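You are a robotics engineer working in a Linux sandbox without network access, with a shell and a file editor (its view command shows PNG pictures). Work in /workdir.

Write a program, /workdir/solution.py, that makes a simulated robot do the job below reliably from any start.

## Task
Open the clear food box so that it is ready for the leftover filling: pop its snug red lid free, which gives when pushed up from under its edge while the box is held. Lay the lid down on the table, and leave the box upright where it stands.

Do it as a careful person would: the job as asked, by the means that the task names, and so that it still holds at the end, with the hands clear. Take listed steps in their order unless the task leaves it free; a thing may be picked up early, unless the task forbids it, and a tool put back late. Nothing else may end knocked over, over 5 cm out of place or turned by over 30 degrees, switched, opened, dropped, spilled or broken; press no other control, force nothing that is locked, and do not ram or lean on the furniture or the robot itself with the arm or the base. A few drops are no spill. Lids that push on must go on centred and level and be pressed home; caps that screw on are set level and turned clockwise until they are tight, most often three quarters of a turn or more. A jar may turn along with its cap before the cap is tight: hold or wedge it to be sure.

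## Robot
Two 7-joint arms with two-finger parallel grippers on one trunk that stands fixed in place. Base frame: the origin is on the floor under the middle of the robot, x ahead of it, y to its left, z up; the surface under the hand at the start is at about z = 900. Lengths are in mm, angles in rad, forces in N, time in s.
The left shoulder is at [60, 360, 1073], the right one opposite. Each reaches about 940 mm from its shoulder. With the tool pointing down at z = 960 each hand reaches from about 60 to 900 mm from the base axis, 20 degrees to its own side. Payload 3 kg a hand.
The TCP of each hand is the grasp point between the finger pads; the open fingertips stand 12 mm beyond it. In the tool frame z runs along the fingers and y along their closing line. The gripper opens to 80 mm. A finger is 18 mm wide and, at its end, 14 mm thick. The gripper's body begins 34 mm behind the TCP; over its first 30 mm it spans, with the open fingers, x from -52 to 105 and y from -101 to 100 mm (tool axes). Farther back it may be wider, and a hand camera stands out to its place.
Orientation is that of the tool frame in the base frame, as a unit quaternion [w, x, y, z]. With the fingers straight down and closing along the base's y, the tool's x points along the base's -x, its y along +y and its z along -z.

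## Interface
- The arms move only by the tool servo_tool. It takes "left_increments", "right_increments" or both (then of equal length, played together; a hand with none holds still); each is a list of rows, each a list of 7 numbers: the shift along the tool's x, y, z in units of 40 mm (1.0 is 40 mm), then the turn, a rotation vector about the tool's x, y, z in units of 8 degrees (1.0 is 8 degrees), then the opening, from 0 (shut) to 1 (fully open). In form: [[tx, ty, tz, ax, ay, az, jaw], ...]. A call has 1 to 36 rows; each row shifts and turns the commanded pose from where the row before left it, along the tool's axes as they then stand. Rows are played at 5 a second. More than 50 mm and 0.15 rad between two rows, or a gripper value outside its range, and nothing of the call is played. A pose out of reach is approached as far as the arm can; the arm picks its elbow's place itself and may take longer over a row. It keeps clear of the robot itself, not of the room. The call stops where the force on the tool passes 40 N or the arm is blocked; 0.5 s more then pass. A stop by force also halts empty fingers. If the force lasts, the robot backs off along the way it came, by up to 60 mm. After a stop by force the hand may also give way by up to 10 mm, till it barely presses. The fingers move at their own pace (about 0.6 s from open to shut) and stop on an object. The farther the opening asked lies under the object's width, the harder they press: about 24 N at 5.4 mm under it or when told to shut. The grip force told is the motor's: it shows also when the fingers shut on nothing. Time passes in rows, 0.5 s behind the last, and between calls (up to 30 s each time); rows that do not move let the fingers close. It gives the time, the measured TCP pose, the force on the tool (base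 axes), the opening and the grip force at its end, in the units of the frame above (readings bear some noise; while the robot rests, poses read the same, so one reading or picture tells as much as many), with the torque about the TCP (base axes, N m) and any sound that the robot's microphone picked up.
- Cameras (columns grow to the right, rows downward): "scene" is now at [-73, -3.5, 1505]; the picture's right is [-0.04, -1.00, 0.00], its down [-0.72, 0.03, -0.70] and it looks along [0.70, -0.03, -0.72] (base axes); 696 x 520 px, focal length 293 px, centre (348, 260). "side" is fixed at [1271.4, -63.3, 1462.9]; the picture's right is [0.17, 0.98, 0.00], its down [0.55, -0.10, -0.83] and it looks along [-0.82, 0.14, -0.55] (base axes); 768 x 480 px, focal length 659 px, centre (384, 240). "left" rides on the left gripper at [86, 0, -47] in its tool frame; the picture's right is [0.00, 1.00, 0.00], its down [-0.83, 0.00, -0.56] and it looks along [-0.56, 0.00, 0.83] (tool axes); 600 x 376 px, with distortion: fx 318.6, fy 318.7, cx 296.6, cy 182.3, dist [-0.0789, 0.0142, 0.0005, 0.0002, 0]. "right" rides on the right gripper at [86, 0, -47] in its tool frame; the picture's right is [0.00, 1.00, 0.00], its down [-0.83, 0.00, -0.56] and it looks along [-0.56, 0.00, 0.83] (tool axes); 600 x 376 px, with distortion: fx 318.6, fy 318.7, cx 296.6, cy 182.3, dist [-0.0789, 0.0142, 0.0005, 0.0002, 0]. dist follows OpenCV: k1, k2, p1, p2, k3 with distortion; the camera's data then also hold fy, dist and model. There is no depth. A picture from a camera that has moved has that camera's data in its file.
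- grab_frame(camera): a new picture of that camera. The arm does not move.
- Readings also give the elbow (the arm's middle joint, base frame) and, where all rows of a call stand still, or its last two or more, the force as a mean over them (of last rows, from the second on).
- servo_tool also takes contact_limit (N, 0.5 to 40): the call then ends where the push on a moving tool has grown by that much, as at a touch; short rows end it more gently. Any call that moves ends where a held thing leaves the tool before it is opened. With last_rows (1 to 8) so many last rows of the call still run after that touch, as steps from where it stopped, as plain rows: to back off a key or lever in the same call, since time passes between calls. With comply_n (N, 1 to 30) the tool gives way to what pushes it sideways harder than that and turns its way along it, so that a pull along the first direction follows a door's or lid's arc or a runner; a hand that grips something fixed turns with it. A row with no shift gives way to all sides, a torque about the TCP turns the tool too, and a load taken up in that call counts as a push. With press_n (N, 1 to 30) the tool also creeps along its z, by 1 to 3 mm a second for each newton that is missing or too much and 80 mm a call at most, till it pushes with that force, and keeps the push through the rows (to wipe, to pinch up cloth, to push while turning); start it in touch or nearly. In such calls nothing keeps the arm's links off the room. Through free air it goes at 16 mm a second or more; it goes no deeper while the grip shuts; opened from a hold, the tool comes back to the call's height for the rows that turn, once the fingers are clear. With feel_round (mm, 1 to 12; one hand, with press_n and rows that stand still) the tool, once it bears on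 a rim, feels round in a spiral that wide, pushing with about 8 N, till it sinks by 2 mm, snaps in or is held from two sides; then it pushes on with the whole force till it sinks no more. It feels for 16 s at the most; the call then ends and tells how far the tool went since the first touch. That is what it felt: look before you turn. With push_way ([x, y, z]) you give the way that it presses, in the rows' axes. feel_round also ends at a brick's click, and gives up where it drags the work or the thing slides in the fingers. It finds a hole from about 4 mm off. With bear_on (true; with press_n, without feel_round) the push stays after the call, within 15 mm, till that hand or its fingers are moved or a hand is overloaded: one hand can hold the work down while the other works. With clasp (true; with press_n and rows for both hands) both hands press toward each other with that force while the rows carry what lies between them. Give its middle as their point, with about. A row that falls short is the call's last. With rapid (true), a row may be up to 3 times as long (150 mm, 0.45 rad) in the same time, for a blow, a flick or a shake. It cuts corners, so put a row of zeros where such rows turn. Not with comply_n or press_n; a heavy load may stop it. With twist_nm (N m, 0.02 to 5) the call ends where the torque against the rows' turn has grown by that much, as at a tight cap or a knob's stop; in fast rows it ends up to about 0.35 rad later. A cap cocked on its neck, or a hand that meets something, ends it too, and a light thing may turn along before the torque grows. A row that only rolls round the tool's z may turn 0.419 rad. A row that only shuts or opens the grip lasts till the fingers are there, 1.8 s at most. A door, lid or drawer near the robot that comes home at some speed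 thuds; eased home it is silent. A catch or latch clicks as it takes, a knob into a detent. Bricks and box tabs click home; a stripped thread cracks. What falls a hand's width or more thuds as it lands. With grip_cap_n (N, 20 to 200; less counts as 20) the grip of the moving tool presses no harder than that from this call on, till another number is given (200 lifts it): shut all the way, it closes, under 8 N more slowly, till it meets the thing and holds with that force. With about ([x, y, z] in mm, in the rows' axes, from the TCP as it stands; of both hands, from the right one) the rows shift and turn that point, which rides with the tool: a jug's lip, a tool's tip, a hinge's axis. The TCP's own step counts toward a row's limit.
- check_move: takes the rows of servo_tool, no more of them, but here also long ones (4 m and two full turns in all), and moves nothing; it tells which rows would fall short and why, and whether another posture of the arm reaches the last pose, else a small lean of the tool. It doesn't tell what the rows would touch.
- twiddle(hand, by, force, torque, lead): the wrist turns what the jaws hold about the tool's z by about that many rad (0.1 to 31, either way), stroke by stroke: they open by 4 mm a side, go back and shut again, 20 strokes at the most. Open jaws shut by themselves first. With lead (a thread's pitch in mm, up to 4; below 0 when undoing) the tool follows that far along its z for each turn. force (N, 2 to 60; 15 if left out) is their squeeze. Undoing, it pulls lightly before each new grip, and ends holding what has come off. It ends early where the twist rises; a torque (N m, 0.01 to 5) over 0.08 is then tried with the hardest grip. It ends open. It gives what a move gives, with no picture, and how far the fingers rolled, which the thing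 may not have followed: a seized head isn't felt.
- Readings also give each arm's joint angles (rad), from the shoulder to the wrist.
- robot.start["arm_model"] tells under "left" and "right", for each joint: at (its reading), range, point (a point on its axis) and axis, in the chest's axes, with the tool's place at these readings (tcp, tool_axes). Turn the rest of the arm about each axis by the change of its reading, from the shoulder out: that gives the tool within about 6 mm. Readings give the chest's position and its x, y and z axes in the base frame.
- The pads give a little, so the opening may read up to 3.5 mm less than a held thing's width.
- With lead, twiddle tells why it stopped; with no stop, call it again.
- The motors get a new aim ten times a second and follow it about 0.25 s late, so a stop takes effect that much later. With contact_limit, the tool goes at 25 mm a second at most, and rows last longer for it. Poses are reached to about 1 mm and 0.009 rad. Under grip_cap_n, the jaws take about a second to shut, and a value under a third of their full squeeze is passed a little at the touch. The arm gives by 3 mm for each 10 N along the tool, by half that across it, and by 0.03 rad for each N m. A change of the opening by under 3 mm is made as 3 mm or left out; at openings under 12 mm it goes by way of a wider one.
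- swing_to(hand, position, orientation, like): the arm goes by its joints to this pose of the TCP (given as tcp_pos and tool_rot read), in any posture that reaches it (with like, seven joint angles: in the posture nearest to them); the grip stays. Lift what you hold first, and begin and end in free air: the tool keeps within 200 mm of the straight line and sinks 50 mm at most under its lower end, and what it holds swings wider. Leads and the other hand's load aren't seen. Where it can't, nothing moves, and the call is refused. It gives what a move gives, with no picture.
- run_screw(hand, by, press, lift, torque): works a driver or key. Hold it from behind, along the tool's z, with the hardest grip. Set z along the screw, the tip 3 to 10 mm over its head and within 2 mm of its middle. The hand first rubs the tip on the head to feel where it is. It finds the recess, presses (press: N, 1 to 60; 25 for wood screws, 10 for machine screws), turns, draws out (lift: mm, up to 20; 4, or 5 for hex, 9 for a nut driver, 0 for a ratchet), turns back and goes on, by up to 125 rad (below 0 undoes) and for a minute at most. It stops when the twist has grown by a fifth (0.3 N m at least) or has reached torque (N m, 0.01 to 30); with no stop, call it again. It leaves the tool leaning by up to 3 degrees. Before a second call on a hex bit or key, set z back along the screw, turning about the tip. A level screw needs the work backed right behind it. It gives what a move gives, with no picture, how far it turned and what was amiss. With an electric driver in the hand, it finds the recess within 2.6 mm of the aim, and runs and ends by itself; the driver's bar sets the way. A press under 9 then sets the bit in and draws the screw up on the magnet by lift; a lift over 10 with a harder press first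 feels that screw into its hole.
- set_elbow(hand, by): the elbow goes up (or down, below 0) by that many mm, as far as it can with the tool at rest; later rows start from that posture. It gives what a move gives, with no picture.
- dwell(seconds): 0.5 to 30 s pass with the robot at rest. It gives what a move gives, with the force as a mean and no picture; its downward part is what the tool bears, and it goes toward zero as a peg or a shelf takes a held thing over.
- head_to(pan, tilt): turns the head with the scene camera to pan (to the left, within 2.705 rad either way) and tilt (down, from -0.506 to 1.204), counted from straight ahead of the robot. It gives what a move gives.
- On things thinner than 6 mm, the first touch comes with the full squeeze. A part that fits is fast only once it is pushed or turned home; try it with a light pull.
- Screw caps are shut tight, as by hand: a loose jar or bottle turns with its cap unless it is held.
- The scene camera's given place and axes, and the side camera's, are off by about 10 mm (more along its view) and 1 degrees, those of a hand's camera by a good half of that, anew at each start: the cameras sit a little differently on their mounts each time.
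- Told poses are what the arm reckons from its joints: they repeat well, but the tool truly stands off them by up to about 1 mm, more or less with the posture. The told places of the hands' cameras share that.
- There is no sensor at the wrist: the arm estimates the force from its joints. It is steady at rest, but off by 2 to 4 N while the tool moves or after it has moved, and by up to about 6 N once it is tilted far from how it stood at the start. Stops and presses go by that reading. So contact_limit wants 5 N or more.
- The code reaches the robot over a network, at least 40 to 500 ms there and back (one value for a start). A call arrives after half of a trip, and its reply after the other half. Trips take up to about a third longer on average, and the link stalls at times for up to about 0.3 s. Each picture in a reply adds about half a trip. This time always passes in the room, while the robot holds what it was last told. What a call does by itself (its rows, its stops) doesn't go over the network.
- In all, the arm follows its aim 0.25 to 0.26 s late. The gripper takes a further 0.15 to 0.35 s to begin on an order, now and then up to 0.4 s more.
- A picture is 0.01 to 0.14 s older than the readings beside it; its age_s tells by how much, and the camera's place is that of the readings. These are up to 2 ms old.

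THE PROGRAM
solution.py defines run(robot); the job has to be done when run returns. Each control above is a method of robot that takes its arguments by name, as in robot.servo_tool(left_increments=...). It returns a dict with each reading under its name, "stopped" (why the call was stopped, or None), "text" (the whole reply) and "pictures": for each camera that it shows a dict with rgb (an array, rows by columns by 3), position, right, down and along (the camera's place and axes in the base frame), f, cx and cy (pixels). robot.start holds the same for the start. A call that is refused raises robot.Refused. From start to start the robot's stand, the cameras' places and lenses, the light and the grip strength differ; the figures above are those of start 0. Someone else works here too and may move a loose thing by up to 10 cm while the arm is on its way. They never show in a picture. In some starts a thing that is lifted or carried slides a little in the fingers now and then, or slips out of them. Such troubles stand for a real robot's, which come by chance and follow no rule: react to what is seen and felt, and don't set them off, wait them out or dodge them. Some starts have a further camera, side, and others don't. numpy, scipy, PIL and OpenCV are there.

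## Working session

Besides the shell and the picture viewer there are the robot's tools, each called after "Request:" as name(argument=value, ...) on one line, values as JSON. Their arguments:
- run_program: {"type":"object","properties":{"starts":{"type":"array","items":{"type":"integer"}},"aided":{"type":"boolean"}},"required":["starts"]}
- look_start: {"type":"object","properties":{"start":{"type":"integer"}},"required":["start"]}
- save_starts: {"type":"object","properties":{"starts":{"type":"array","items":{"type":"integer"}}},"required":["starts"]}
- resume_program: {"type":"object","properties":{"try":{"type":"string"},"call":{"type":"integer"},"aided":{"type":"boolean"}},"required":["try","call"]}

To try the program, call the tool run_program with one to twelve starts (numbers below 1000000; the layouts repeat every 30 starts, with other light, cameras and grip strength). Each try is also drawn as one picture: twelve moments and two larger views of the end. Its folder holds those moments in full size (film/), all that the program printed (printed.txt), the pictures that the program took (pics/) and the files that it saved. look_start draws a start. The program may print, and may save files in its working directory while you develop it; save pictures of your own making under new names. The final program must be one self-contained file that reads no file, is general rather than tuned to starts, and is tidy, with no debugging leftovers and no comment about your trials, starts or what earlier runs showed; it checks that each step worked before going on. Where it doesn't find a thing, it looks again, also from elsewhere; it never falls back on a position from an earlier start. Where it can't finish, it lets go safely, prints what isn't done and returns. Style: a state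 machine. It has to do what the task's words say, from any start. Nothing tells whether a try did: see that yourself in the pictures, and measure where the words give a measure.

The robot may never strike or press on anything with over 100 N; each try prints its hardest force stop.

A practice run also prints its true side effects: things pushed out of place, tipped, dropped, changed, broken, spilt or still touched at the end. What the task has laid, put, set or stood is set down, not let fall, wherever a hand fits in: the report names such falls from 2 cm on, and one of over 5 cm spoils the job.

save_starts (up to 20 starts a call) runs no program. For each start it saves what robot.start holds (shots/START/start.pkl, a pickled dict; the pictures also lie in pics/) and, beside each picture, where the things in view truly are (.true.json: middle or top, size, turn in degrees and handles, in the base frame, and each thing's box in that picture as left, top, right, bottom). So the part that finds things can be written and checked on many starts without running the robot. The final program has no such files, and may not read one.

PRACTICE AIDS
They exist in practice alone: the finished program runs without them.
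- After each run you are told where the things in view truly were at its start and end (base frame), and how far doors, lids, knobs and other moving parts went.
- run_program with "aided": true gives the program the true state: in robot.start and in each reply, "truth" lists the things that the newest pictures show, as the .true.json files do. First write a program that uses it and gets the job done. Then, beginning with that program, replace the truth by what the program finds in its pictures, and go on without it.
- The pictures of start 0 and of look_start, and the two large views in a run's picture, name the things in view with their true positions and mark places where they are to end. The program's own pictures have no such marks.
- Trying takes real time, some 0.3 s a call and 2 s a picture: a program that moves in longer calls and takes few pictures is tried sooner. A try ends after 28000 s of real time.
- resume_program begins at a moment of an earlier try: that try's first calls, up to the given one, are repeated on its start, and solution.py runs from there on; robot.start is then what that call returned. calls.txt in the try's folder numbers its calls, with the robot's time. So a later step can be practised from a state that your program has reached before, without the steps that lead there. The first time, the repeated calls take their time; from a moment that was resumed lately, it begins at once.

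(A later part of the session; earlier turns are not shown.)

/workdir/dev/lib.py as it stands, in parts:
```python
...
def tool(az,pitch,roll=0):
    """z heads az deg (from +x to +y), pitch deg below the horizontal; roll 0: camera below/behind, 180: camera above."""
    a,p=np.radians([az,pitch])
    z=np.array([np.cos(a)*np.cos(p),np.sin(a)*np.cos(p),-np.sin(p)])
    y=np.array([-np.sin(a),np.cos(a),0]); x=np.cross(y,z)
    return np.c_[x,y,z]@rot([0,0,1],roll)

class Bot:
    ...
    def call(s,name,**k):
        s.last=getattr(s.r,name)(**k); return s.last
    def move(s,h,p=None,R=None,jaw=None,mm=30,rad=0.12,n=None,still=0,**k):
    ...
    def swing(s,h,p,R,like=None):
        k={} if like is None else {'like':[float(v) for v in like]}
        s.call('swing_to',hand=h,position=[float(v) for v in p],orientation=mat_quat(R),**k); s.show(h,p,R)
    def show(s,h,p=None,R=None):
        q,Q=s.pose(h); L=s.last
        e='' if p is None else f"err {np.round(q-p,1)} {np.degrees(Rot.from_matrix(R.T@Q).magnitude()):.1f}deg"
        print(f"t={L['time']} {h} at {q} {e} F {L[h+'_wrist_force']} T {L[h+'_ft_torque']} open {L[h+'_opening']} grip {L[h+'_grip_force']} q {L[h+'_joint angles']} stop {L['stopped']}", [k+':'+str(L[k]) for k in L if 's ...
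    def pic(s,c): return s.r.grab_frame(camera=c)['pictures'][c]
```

View /tmp/a.png

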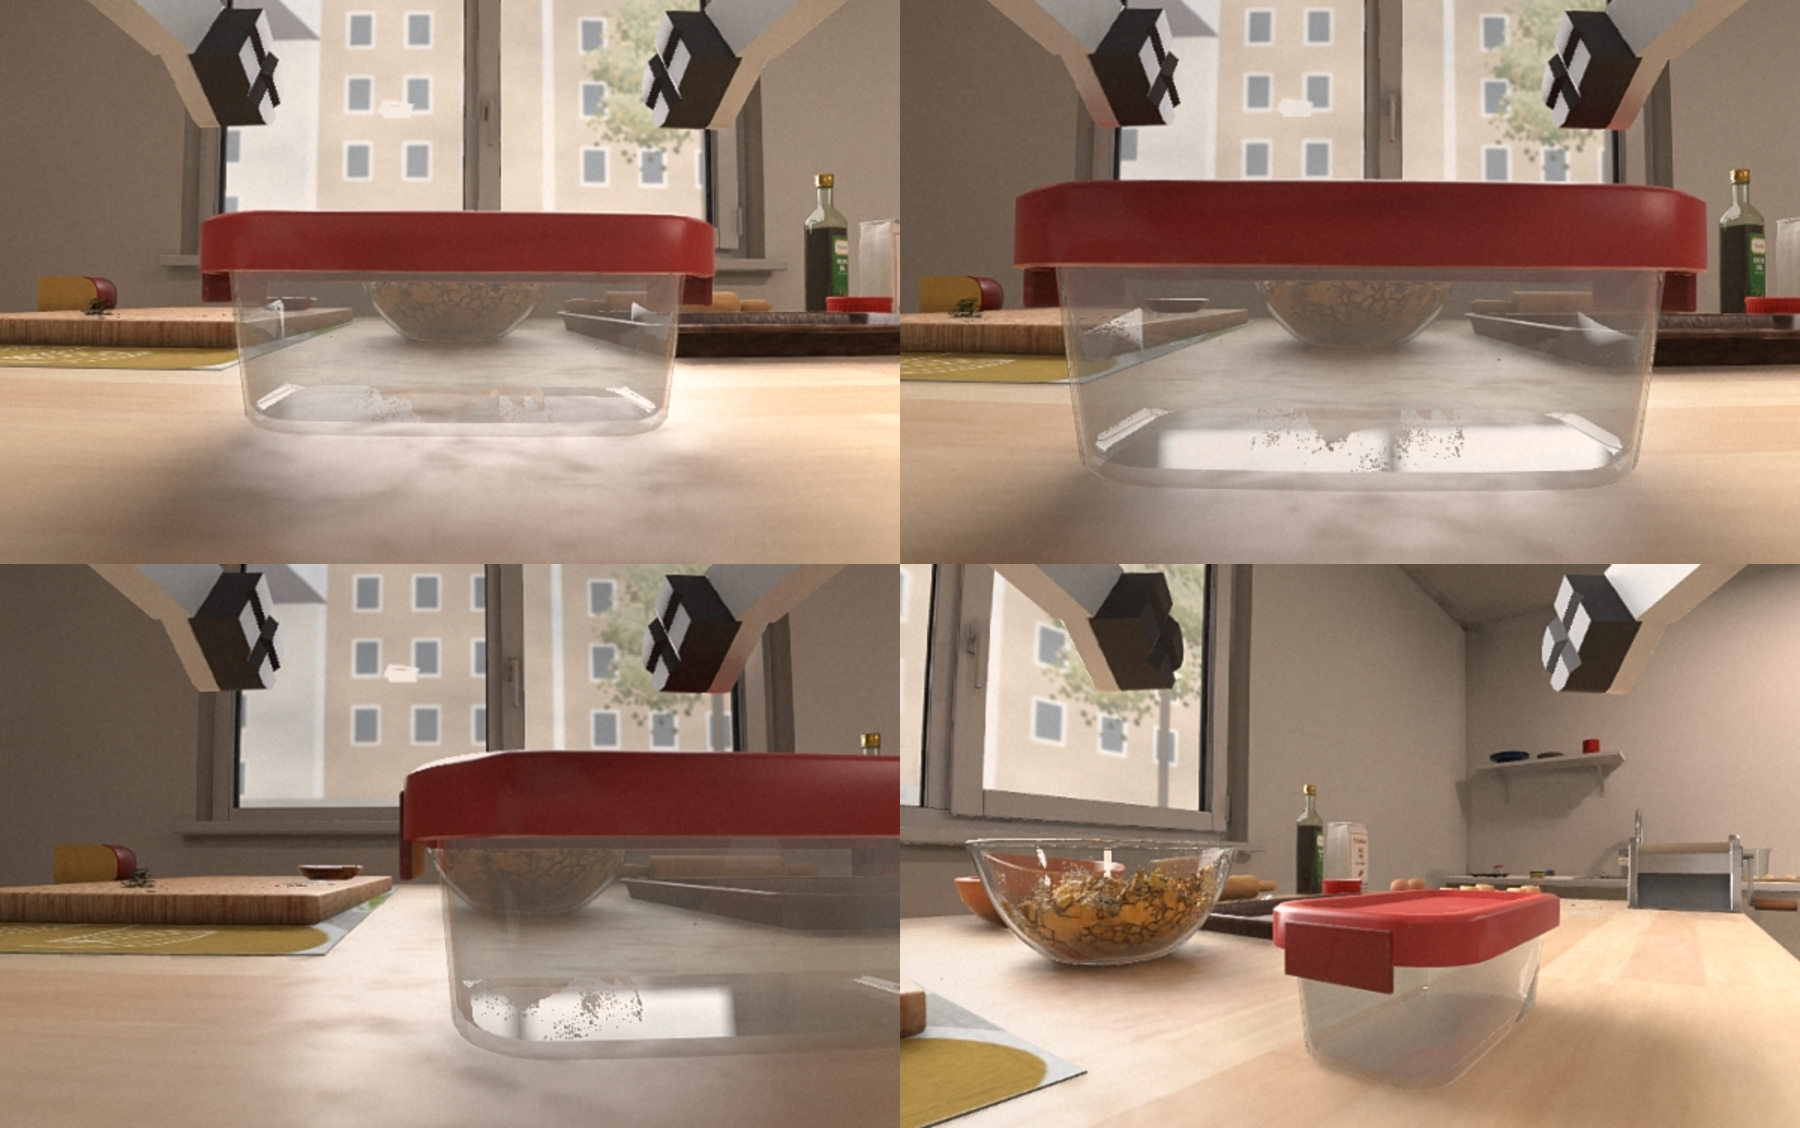

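```bash
cd /workdir && cat dev/lib.py > solution.py && cat >> solution.py <<'EOF'

def run(robot):
    b=Bot(robot)
    b.swing('left',(740,230,1100),tool(-70,50),like=[0.02,0.43,0.01,1.83,1.27,0.93,-2.05])
    b.move('left',(780,200,1020),tool(-90,34))
    b.move('left',(780,170,992),tool(-90,34)); b.pic('left')
    b.move('left',(780,125,994),tool(-90,34)); b.pic('left')
    b.move('left',(780,150,1000),tool(-90,24)); b.pic('left')
    b.move('left',(780,100,1040),tool(-90,60)); b.pic('left')
    b.move('left',(740,60,1040),tool(-60,80)); b.pic('left')
    b.pic('side')
EOF
```

```text
(no output)
```

Request:
run_program(starts=[0], aided=true)

```text
start 0: the program ran to its end; ended at 17 s after 13 calls; force stops 0; side effects: none; picture: runs/004_start0/film.png
truly, at the start (base frame, mm): food box middle [780.0, 50.0, 930.0], turned -90.0 degrees; lid middle [780.0, 50.0, 959.0], turned -90.0 degrees
truly, at the end (base frame, mm): food box middle [780.0, 50.0, 930.0], turned -90.0 degrees; lid middle [780.0, 50.0, 959.0], turned -90.0 degrees; glass mixing bowl middle [1103.0, 52.0, 951.0], turned -90.0 degrees; pumpkin filling middle [1098.0, 51.0, 932.0]; left table drawer middle [829.0, 350.0, 778.0], slid to 0.0 (shut 0.0, open 360.0); right table drawer middle [829.0, -250.0, 778.0], slid to 0.0 (shut 0.0, open 360.0)
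truly, parts that move: left table drawer slides from 0 (shut) to 360 (open) mm: 0 at the start, 0 to 0 on the way, 0 at the end; right table drawer slides from 0 (shut) to 360 (open) mm: 0 at the start, 0 to 0 on the way, 0 at the end
t=3.3 left at [ 740.1  229.5 1099.6] err [ 0.1 -0.5 -0.4] 0.3deg F [-0.5, -1.8, -0.7] T [-0.02, -0.31, 0.03] open 80.0 grip 0.1 q [0.293, 0.309, -0.262, 1.712, 0.871, 1.016, -1.606] stop None []
t=5.1 left at [ 780.2  200.5 1020.6] err [0.2 0.5 0.6] 0.4deg F [-0.7, -1.6, -0.6] T [-0.02, -0.16, -0.13] open 80.0 grip 0.1 q [0.124, 0.677, -0.162, 1.377, 1.131, 1.356, -2.005] stop None []
t=6.4 left at [780.3 169.2 992.3] err [ 0.3 -0.8  0.3] 0.3deg F [-0.2, -1.2, -1.0] T [-0.05, -0.2, -0.16] open 80.0 grip 0.0 q [0.161, 0.712, -0.14, 1.386, 1.145, 1.286, -2.016] stop None []
t=8.6 left at [779.6 125.8 994.3] err [-0.4  0.8  0.3] 0.5deg F [0.5, -3.3, -1.2] T [-0.06, -0.08, -0.13] open 80.0 grip 0.1 q [0.201, 0.721, -0.108, 1.37, 1.154, 1.237, -1.97] stop None []
t=10.6 left at [780.6 149.5 999.8] err [ 0.6 -0.5 -0.2] 0.5deg F [0.1, -1.5, -1.5] T [-0.3, -0.27, -0.19] open 80.0 grip 0.1 q [0.101, 0.731, -0.058, 1.389, 1.269, 1.321, -2.072] stop None []
t=13.2 left at [ 779.7  100.7 1039.6] err [-0.3  0.7 -0.4] 0.2deg F [0.4, -2.0, -1.9] T [0.07, -0.01, -0.1] open 80.0 grip 0.0 q [0.405, 0.684, -0.25, 1.236, 0.721, 1.208, -1.606] stop None []
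t=16.0 left at [ 739.9   59.6 1040.2] err [-0.1 -0.4  0.2] 0.5deg F [2.1, -2.8, -0.6] T [0.26, 0.29, -0.04] open 80.0 grip 0.0 q [0.747, 0.625, -0.489, 1.353, 0.435, 1.122, -0.866] stop None []
```

```bash
cd /workdir/runs/004_start0/pics; ls; python3 -c "
from PIL import Image
import glob
W=Image.new('RGB',(1800,1692))
fs=sorted(f for f in glob.glob('*.png') if not f.startswith('000'))
for k,n in enumerate(fs):
    im=Image.open(n)
    if 'side' not in n: im=im.rotate(180)
    W.paste(im.resize((900,564),Image.BICUBIC),((k%2)*900,(k//2)*564))
W.save('/tmp/a.png')"; cat 00[5-9]_left.json
```

```text
000_left.json
000_left.png
000_right.json
000_right.png
000_scene.json
000_scene.png
000_side.json
000_side.png
005_left.json
005_left.png
007_left.json
007_left.png
010_left.json
010_left.png
012_left.json
012_left.png
015_left.json
015_left.png
016_side.json
016_side.png
{"position": [779.9, 257.4, 947.8], "right": [1.0, -0.0024, 0.003], "down": [-0.003, 0.0019, 1.0], "along": [-0.0024, -1.0, 0.0019], "f": 318.6, "cx": 296.6, "cy": 182.3, "fy": 318.7, "dist": [-0.0789, 0.0142, 0.0005, 0.0002, 0], "model": "radial", "age_s": 0.038}{"position": [778.6, 213.2, 949.2], "right": [1.0, -0.0011, -0.0071], "down": [0.0071, 0.01, 0.9999], "along": [-0.0011, -1.0, 0.01], "f": 318.6, "cx": 296.6, "cy": 182.3, "fy": 318.7, "dist": [-0.0789, 0.0142, 0.0005, 0.0002, 0], "model": "radial", "age_s": 0.028}
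```

View /tmp/a.png

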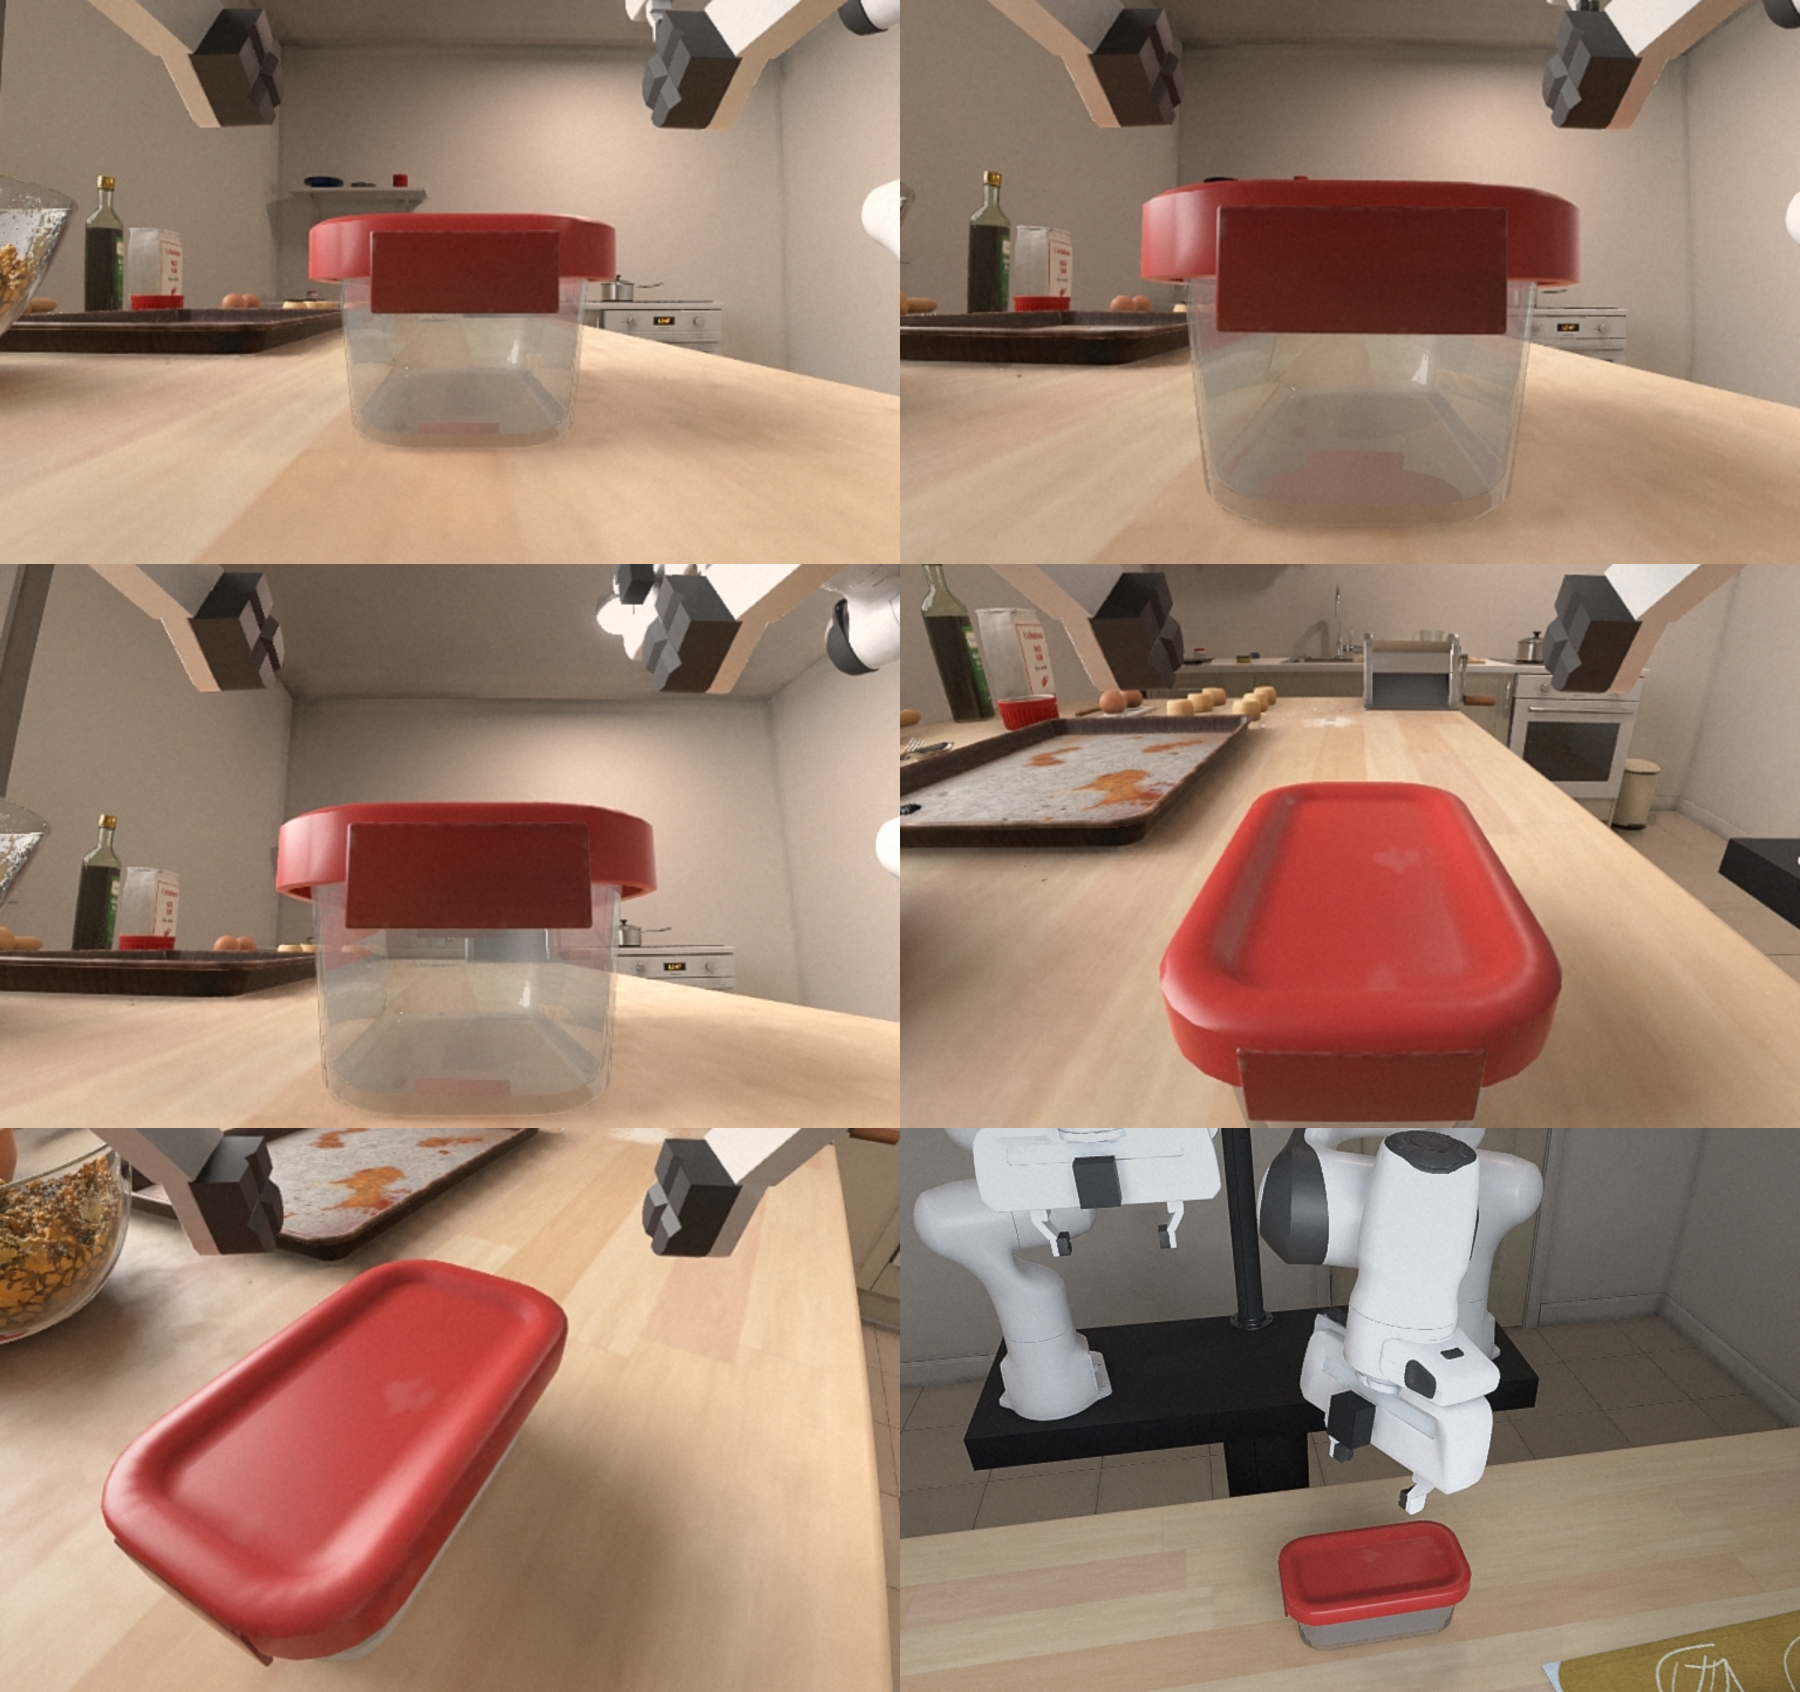

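```bash
cd /workdir && cat dev/lib.py > solution.py && cat >> solution.py <<'EOF'

def run(robot):
    b=Bot(robot)
    b.move('right',(560,-100,1100),tool(0,90))
    b.swing('left',(560,130,1200),tool(-90,34),like=[0.02,0.2,0.01,2.0,1.27,0.93,-2.05])
    b.pic('left')
    b.move('left',(560,90,1180),tool(-90,34)); b.pic('left')
    b.move('left',(560,130,1180),tool(-90,34))
    b.move('right',(560,-100,1100),tool(90,90)); b.pic('left')
    b.move('left',(560,20,1165),tool(-90,34)); b.pic('left')
    b.move('right',jaw=0.0,still=4); b.pic('left')
    b.move('left',(560,130,1180),tool(-90,34))
    b.move('right',(560,-100,1100),tool(-90,90),jaw=0.5); b.pic('left')
EOF
```

```text
(no output)
```

Request:
run_program(starts=[0], aided=true)

```text
start 0: the program ran to its end; ended at 27 s after 15 calls; force stops 0; side effects: none; picture: runs/005_start0/film.png
truly, at the start (base frame, mm): food box middle [780.0, 50.0, 930.0], turned -90.0 degrees; lid middle [780.0, 50.0, 959.0], turned -90.0 degrees
truly, at the end (base frame, mm): food box middle [780.0, 50.0, 930.0], turned -90.0 degrees; lid middle [780.0, 50.0, 959.0], turned -90.0 degrees; right table drawer middle [829.0, -250.0, 778.0], slid to 0.0 (shut 0.0, open 360.0)
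truly, parts that move: right table drawer slides from 0 (shut) to 360 (open) mm: 0 at the start, 0 to 0 on the way, 0 at the end
t=1.8 right at [ 560.1  -99.5 1099.8] err [ 0.1  0.5 -0.2] 0.2deg F [-2.8, 1.3, -1.3] T [-0.16, -0.33, -0.03] open 80.0 grip 0.2 q [0.342, 0.03, 0.14, 1.958, -0.003, 1.155, 0.483] stop None []
t=5.4 left at [ 559.8  129.6 1200.2] err [-0.2 -0.4  0.2] 0.3deg F [-0.7, -1.9, -0.7] T [-0.07, -0.1, -0.17] open 80.0 grip 0.0 q [0.267, -0.157, -0.091, 2.107, 1.037, 1.215, -1.796] stop None []
t=7.2 left at [ 560.2   90.4 1179.4] err [ 0.2  0.4 -0.6] 0.3deg F [-0.4, -2.9, -3.2] T [-0.29, -0.16, -0.1] open 80.0 grip 0.1 q [0.305, -0.115, -0.045, 2.112, 1.079, 1.133, -1.805] stop None []
t=9.1 left at [ 559.4  129.9 1180.9] err [-0.6 -0.1  0.9] 0.2deg F [0.7, -1.7, -2.4] T [-0.25, -0.19, -0.2] open 80.0 grip 0.0 q [0.265, -0.143, -0.091, 2.135, 1.054, 1.197, -1.841] stop None []
t=12.8 right at [ 560.6  -99.8 1099.6] err [ 0.6  0.2 -0.4] 0.4deg F [-2.4, 0.7, -0.3] T [-0.03, -0.27, -0.01] open 80.0 grip 0.0 q [0.318, 0.028, 0.164, 1.96, -0.009, 1.154, -1.089] stop None []
t=15.0 left at [ 560.7   20.8 1164.6] err [ 0.7  0.8 -0.4] 0.1deg F [2.0, -0.9, -1.3] T [-0.24, -0.14, -0.25] open 80.0 grip 0.0 q [0.368, -0.038, 0.035, 2.068, 1.133, 1.002, -1.775] stop None []
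t=18.2 right at [ 560.4  -99.7 1099.9] err [ 0.1 -0.1  0. ] 0.0deg F [-2.1, -0.3, -0.4] T [0.08, -0.3, 0.01] open 0.0 grip 18.8 q [0.318, 0.028, 0.164, 1.96, -0.009, 1.154, -1.086] stop None []
t=20.5 left at [ 559.8  130.3 1180.3] err [-0.2  0.3  0.3] 0.2deg F [0.9, -0.3, -3.2] T [-0.4, -0.25, -0.27] open 80.0 grip 0.1 q [0.258, -0.143, -0.084, 2.136, 1.059, 1.196, -1.845] stop None []
t=26.8 right at [ 560.5  -99.4 1100.2] err [0.5 0.6 0.2] 0.2deg F [-1.8, 0.0, -0.4] T [-0.01, -0.29, 0.06] open 40.0 grip 0.0 q [0.342, 0.028, 0.14, 1.958, -0.005, 1.154, 2.056] stop None []
```

```bash
cd /workdir; cat > dev/sheet.py <<'EOF'
import sys,glob
from PIL import Image
run=sys.argv[1]; flip=len(sys.argv)>2 and sys.argv[2]=='flip'
fs=sorted(f for f in glob.glob(f'/workdir/runs/{run}*/pics/*.png') if not f.split('/')[-1].startswith('000'))
sel=sys.argv[3:] 
if sel: fs=[fs[int(i)] for i in sel]
w,h=(750,470)
W=Image.new('RGB',(2*w,h*((len(fs)+1)//2)))
for k,n in enumerate(fs):
    im=Image.open(n)
    if flip and 'side' not in n and 'scene' not in n: im=im.rotate(180)
    W.paste(im.resize((w,h),Image.BICUBIC),((k%2)*w,(k//2)*h))
W.save('/tmp/a.png'); print([f.split('/')[-1] for f in fs])
EOF
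python3 dev/sheet.py 005 flip
```

```text
['004_left.png', '006_left.png', '010_left.png', '012_left.png', '015_left.png', '019_left.png']
```

View /tmp/a.png

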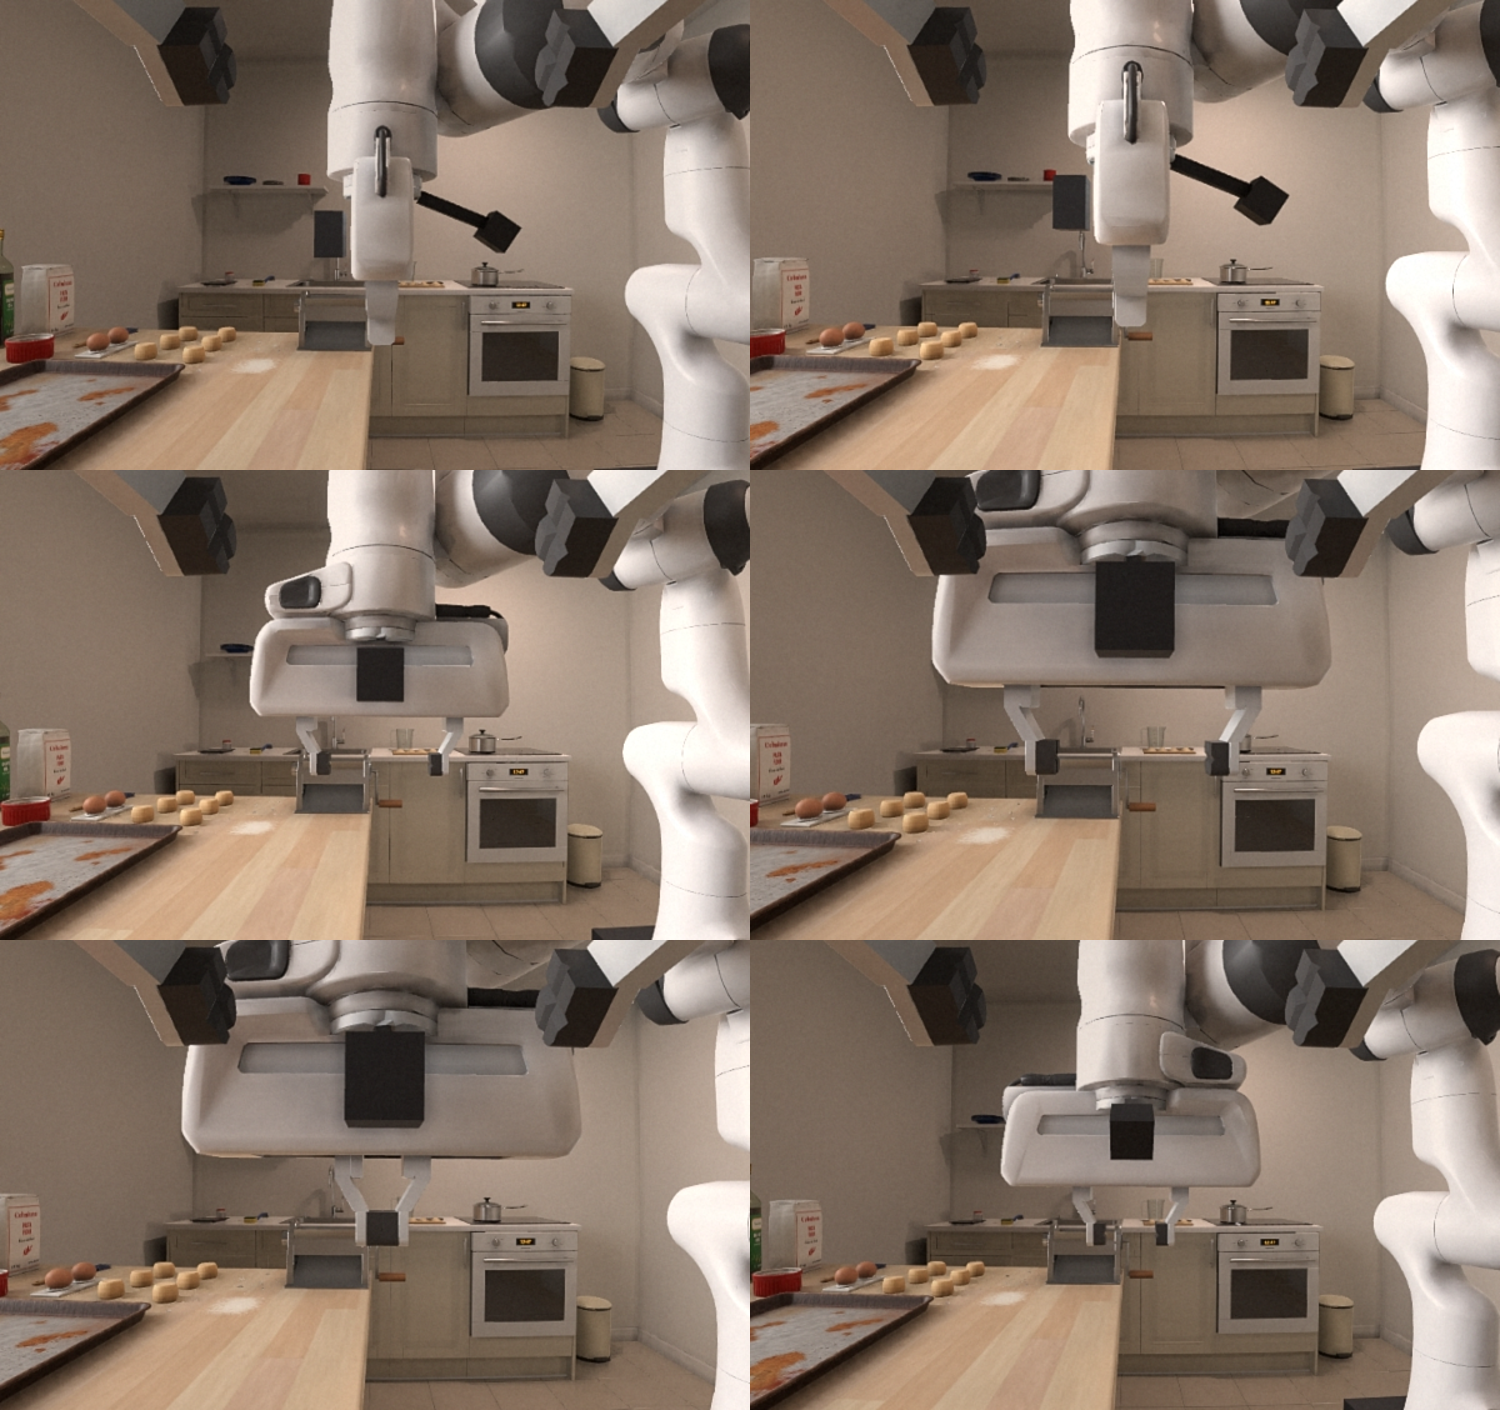

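```bash
cd /workdir && cat >> dev/lib.py <<'EOF'
    def truth(s,tag=''):
        T={t['name']:t for t in s.last.get('truth',[]) } if isinstance(s.last.get('truth'),list) else {t['name']:t for t in s.last['truth']['things']}
        print('   TRUTH',tag,[(n,T[n]['centre'],T[n]['yaw'],T[n]['tilt'],T[n]['foot_top_z']) for n in('food box','lid') if n in T])
        for l in s.last['text'].split('\n'):
            if any(w in l.lower() for w in('sound','heard','click','pop','thud')): print('   SOUND',l)
        return T
EOF
cat dev/lib.py > solution.py && cat >> solution.py <<'EOF'

def run(robot):
    b=Bot(robot)
    print(robot.start['truth'])
    b.move('left',(760,70,1030),tool(0,90),jaw=0)
    for x,y in [(780,50),(780,90),(737,70),(750,70),(755,70),(760,70),(700,170)]:
        b.move('left',(x,y,990),tool(0,90))
        if x==700: b.move('left',(x,y,925))
        b.move('left',(x,y,965 if x>700 else 900),tool(0,90),mm=1.5,contact_limit=5)
        b.call('dwell',seconds=0.5); b.show('left'); b.truth()
        b.move('left',(x,y,990),tool(0,90))
    b.move('left',(600,250,1100))
    R=tool(90,25,180)
    b.swing('right',(780,-120,1050),R,like=[0.16,0.89,0.15,1.28,1.13,1.03,1.16])
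    b.move('right',(780,-80,950),R); b.move('right',(780,-60,933),R); b.pic('right')
    for y in range(-36,-8,4):
        b.move('right',(780,y,933),R,mm=4); b.truth()
    b.pic('right'); b.pic('side')
    b.move('right',jaw=0,still=4); b.truth()
    b.pic('right')
EOF
```

```text
(no output)
```

Request:
run_program(starts=[0], aided=true)

```text
start 0: the program ran to its end; ended at 77 s after 46 calls; force stops 0; side effects: food box is still touched; picture: runs/006_start0/film.png
truly, at the start (base frame, mm): food box middle [780.0, 50.0, 930.0], turned -90.0 degrees; lid middle [780.0, 50.0, 959.0], turned -90.0 degrees
truly, at the end (base frame, mm): food box middle [779.0, 50.0, 930.0], turned -90.0 degrees; lid middle [779.0, 50.0, 959.0], turned -90.0 degrees; right table drawer middle [829.0, -250.0, 778.0], slid to 0.0 (shut 0.0, open 360.0); pumpkin filling middle [1098.0, 51.0, 932.0]; glass mixing bowl middle [1103.0, 52.0, 951.0], turned -90.0 degrees; left table drawer middle [829.0, 350.0, 778.0], slid to 0.0 (shut 0.0, open 360.0); stained baking tray middle [1089.0, -310.0, 912.0], turned -89.0 degrees
truly, parts that move: left table drawer slides from 0 (shut) to 360 (open) mm: 0 at the start, 0 to 0 on the way, 0 at the end; right table drawer slides from 0 (shut) to 360 (open) mm: 0 at the start, 0 to 0 on the way, 0 at the end
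2.8, -0.1, -2.0] T [0.24, -0.32, -0.31] open 80.0 grip 0.1 q [0.089, 0.897, 0.223, 1.297, 1.161, 1.051, 1.101] stop None []
   TRUTH  [('food box', [780.0, 50.0, 930.0], -90.0, 0, [900.0, 961.0]), ('lid', [780.0, 50.0, 959.0], -90.0, 0, [951.0, 968.0])]
t=67.0 right at [780.7 -32.  932.7] err [ 0.7  0.  -0.3] 0.1deg F [-2.8, -0.6, -1.1] T [0.16, -0.3, -0.28] open 80.0 grip 0.0 q [0.096, 0.906, 0.225, 1.285, 1.159, 1.047, 1.108] stop None []
   TRUTH  [('food box', [780.0, 50.0, 930.0], -90.0, 0, [900.0, 961.0]), ('lid', [780.0, 50.0, 959.0], -90.0, 0, [951.0, 968.0])]
t=68.3 right at [779.8 -28.6 933. ] err [-0.2 -0.6  0. ] 0.2deg F [-2.3, -1.1, -1.5] T [0.23, -0.36, -0.29] open 80.0 grip 0.0 q [0.099, 0.906, 0.227, 1.285, 1.161, 1.042, 1.108] stop None []
   TRUTH  [('food box', [780.0, 50.0, 930.0], -90.0, 0, [900.0, 961.0]), ('lid', [780.0, 50.0, 959.0], -90.0, 0, [951.0, 968.0])]
t=69.6 right at [780.2 -24.2 932.7] err [ 0.2 -0.2 -0.3] 0.2deg F [-3.3, -0.7, -1.1] T [0.15, -0.35, -0.36] open 80.0 grip 0.1 q [0.105, 0.911, 0.229, 1.276, 1.159, 1.037, 1.114] stop None []
   TRUTH  [('food box', [780.0, 50.0, 930.0], -90.0, 0, [900.0, 961.0]), ('lid', [780.0, 50.0, 959.0], -90.0, 0, [951.0, 968.0])]
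t=70.8 right at [779.7 -19.4 933.3] err [-0.3  0.6  0.3] 0.4deg F [-2.4, -0.7, -1.4] T [0.13, -0.31, -0.33] open 80.0 grip 0.0 q [0.112, 0.918, 0.229, 1.264, 1.154, 1.042, 1.119] stop None []
   TRUTH  [('food box', [780.0, 50.0, 930.0], -90.0, 0, [900.0, 961.0]), ('lid', [780.0, 50.0, 959.0], -90.0, 0, [951.0, 968.0])]
t=71.9 right at [780.8 -16.7 933.4] err [ 0.8 -0.7  0.4] 0.3deg F [-1.9, -0.9, -0.6] T [0.0, -0.27, -0.26] open 80.0 grip 0.1 q [0.117, 0.92, 0.23, 1.262, 1.159, 1.03, 1.124] stop None []
   TRUTH  [('food box', [780.0, 50.0, 930.0], -90.0, 0, [900.0, 961.0]), ('lid', [780.0, 50.0, 959.0], -90.0, 0, [951.0, 968.0])]
t=73.2 right at [779.5 -11.1 932.8] err [-0.5  0.9 -0.2] 0.5deg F [-2.6, 1.0, -1.1] T [0.08, -0.26, -0.39] open 80.0 grip 0.1 q [0.126, 0.925, 0.229, 1.251, 1.15, 1.028, 1.133] stop None []
   TRUTH  [('food box', [780.0, 50.0, 930.0], -90.0, 0, [900.0, 961.0]), ('lid', [780.0, 50.0, 959.0], -90.0, 0, [951.0, 968.0])]
t=76.6 right at [779.2 -12.  933. ] err [-0.3 -0.9  0.2] 0.0deg F [-2.4, -0.4, -0.9] T [0.13, -0.26, -0.32] open 78.1 grip 23.7 q [0.124, 0.923, 0.229, 1.255, 1.15, 1.03, 1.131] stop None []
   TRUTH  [('food box', [779.0, 50.0, 930.0], -90.0, 0, [900.0, 961.0]), ('lid', [779.0, 50.0, 959.0], -90.0, 0, [951.0, 968.0])]
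```

```bash
cd /workdir; head -45 runs/006*/printed.txt | grep -v TRUTH | cut -c1-140;  python3 dev/sheet.py 006 no
```

```text
[{'name': 'food box', 'centre': [780.0, 50.0, 930.0], 'size': [162.0, 90.0, 61.0], 'yaw': -90.0, 'tilt': 0, 'foot_top_z': [900.0, 961.0]}, {
t=3.9 left at [ 759.7   71.4 1030.5] err [-0.3  1.4  0.5] 0.1deg F [-0.8, -2.8, -1.4] T [0.27, -0.1, -0.05] open 0.0 grip 17.3 q [0.298, 0.7
t=5.2 left at [780.1  50.2 990.7] err [0.1 0.2 0.7] 0.2deg F [-1.7, -1.6, 0.6] T [0.1, -0.04, -0.07] open 0.0 grip 16.9 q [0.335, 0.939, 0.1
t=8.8 left at [779.7  49.7 976. ] err [-0.3 -0.3 11. ] 0.1deg F [-2.2, -2.1, 0.2] T [0.2, -0.15, 0.0] open 0.0 grip 16.9 q [0.335, 0.939, 0.
t=10.1 left at [779.8  49.6 976. ]  F [-2.3, -2.3, 0.0] T [0.21, -0.15, -0.02] open 0.0 grip 16.7 q [0.335, 0.939, 0.145, 0.876, -0.122, 1.3
t=11.2 left at [780.4  49.7 989.3] err [ 0.4 -0.3 -0.7] 0.5deg F [-1.8, -1.1, -1.3] T [0.07, -0.1, 0.04] open 0.0 grip 17.3 q [0.337, 0.953,
t=12.5 left at [780.2  90.3 990.3] err [0.2 0.3 0.3] 0.2deg F [0.0, -3.0, -0.9] T [0.37, 0.07, -0.06] open 0.0 grip 17.3 q [0.276, 0.836, 0.
t=15.9 left at [780.3  90.8 976.1] err [ 0.3  0.8 11.1] 0.1deg F [-0.5, -0.8, 0.7] T [0.1, -0.08, 0.02] open 0.0 grip 16.8 q [0.276, 0.843, 
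t=17.3 left at [780.3  90.7 976.1]  F [-0.7, -0.9, 0.1] T [0.11, -0.08, 0.04] open 0.0 grip 17.2 q [0.276, 0.841, 0.141, 1.047, -0.112, 1.25
t=19.2 left at [780.   89.4 989.6] err [ 0.  -0.6 -0.4] 0.1deg F [0.6, -1.3, -0.5] T [0.07, 0.03, -0.02] open 0.0 grip 16.8 q [0.278, 0.836,
t=20.6 left at [736.1  69.4 989.2] err [-0.9 -0.6 -0.8] 0.3deg F [0.0, 0.5, -3.0] T [-0.02, -0.06, -0.09] open 0.0 grip 17.5 q [0.297, 0.682
t=23.2 left at [738.   69.7 979.9] err [ 1.  -0.3 14.9] 0.3deg F [0.2, 1.0, -0.8] T [-0.05, 0.1, 0.01] open 0.0 grip 17.1 q [0.297, 0.698, 0
t=24.5 left at [738.1  69.7 979.9]  F [0.6, 1.0, -1.0] T [-0.06, 0.09, 0.02] open 0.0 grip 16.3 q [0.297, 0.698, 0.154, 1.285, -0.106, 1.171
t=25.6 left at [736.5  69.8 989.6] err [-0.5 -0.2 -0.4] 0.3deg F [0.2, -1.0, 0.1] T [0.05, 0.05, 0.02] open 0.0 grip 17.0 q [0.297, 0.679, 0
t=26.7 left at [750.3  70.6 990.3] err [0.3 0.6 0.3] 0.2deg F [-1.0, -2.2, 0.3] T [0.13, -0.09, -0.01] open 0.0 grip 16.9 q [0.298, 0.737, 0
t=29.7 left at [750.1  70.6 980.1] err [ 0.1  0.6 15.1] 0.3deg F [-1.5, -0.8, 0.3] T [0.03, -0.11, -0.05] open 0.0 grip 17.0 q [0.298, 0.744
t=31.1 left at [750.1  70.5 980.1]  F [-1.6, -0.8, 0.2] T [0.03, -0.12, -0.06] open 0.0 grip 17.4 q [0.298, 0.744, 0.148, 1.206, -0.106, 1.2
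t=32.1 left at [749.6  70.  989.2] err [-0.4  0.  -0.8] 0.4deg F [-1.6, -1.3, 0.0] T [0.03, -0.23, -0.19] open 0.0 grip 16.8 q [0.295, 0.728
t=33.2 left at [755.6  70.  989.8] err [ 0.6  0.  -0.2] 0.4deg F [-1.8, -1.8, -0.4] T [0.06, -0.22, -0.1] open 0.0 grip 17.1 q [0.3, 0.754, 
t=36.7 left at [755.2  69.5 976.2] err [ 0.2 -0.5 11.2] 0.3deg F [-0.9, -0.8, 0.5] T [-0.1, -0.15, -0.04] open 0.0 grip 17.0 q [0.3, 0.77, 0
t=38.0 left at [755.2  69.4 976.2]  F [-0.8, -1.0, 0.3] T [-0.07, -0.14, -0.06] open 0.0 grip 17.4 q [0.3, 0.77, 0.147, 1.173, -0.108, 1.211
t=39.3 left at [755.   70.2 990. ] err [0.  0.2 0. ] 0.3deg F [-0.8, -0.7, -2.2] T [-0.11, -0.09, -0.11] open 0.0 grip 17.3 q [0.3, 0.759, 0
t=40.4 left at [760.1  70.4 989.9] err [ 0.1  0.4 -0.1] 0.4deg F [-0.1, 1.3, -2.4] T [-0.31, -0.11, -0.06] open 0.0 grip 16.6 q [0.298, 0.77
t=43.7 left at [759.5  70.2 976.1] err [-0.5  0.2 11.1] 0.4deg F [-1.3, 0.1, -0.8] T [-0.1, -0.15, -0.04] open 0.0 grip 17.1 q [0.298, 0.78,
t=45.0 left at [759.5  70.2 976.2]  F [-1.6, 0.2, -1.2] T [-0.07, -0.17, -0.05] open 0.0 grip 16.9 q [0.298, 0.78, 0.145, 1.155, -0.105, 1.2
t=46.1 left at [761.   69.8 989.3] err [ 1.  -0.2 -0.7] 0.3deg F [-2.0, 0.2, -3.5] T [-0.1, -0.15, -0.11] open 0.0 grip 17.1 q [0.304, 0.785
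t=47.8 left at [699.7 170.2 990. ] err [-0.3  0.2  0. ] 0.1deg F [0.2, -0.6, -1.4] T [0.09, -0.16, -0.01] open 0.0 grip 16.7 q [0.171, 0.438
t=49.3 left at [699.5 169.9 925.5] err [-0.5 -0.1  0.5] 0.2deg F [0.3, -0.5, -1.0] T [-0.05, 0.03, 0.0] open 0.0 grip 17.0 q [0.178, 0.52, 0
t=52.9 left at [699.8 169.5 912.3] err [-0.2 -0.5 12.3] 0.2deg F [-0.5, -0.3, -2.2] T [-0.03, -0.05, 0.04] open 0.0 grip 16.5 q [0.18, 0.541
t=54.2 left at [699.7 169.6 912.3]  F [-0.8, -0.4, -2.3] T [0.01, -0.06, 0.05] open 0.0 grip 16.7 q [0.182, 0.536, 0.124, 1.738, -0.087, 0.8
t=55.7 left at [700.4 170.7 989.9] err [ 0.4  0.7 -0.1] 0.4deg F [0.6, -0.3, -0.2] T [0.03, 0.19, 0.0] open 0.0 grip 17.1 q [0.176, 0.438, 0
t=57.8 left at [ 599.7  251.  1099.8] err [-0.3  1.  -0.2] 0.1deg F [0.6, -1.3, -0.5] T [0.13, 0.1, -0.04] open 0.0 grip 16.5 q [0.094, -0.0
t=60.3 right at [ 779.8 -119.7 1049.9] err [-0.2  0.3 -0.1] 0.2deg F [-2.7, 1.8, -0.6] T [-0.04, -0.45, -0.21] open 80.0 grip 0.1 q [-0.017,
t=62.0 right at [780.8 -80.4 950.4] err [ 0.8 -0.4  0.4] 0.2deg F [-2.4, 1.1, 0.3] T [0.04, -0.29, -0.29] open 80.0 grip 0.1 q [0.031, 0.841
t=63.1 right at [779.9 -60.2 932.9] err [-0.1 -0.2 -0.1] 0.5deg F [-1.2, 0.2, -0.2] T [0.02, -0.33, -0.31] open 80.0 grip 0.1 q [0.061, 0.88
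t=66.0 right at [779.  -35.8 932.9] err [-1.   0.2 -0.1] 0.1deg F [-2.8, -0.1, -2.0] T [0.24, -0.32, -0.31] open 80.0 grip 0.1 q [0.089, 0.8
t=67.0 right at [780.7 -32.  932.7] err [ 0.7  0.  -0.3] 0.1deg F [-2.8, -0.6, -1.1] T [0.16, -0.3, -0.28] open 80.0 grip 0.0 q [0.096, 0.90
['045_right.png', '054_right.png', '056_side.png', '058_right.png']
```

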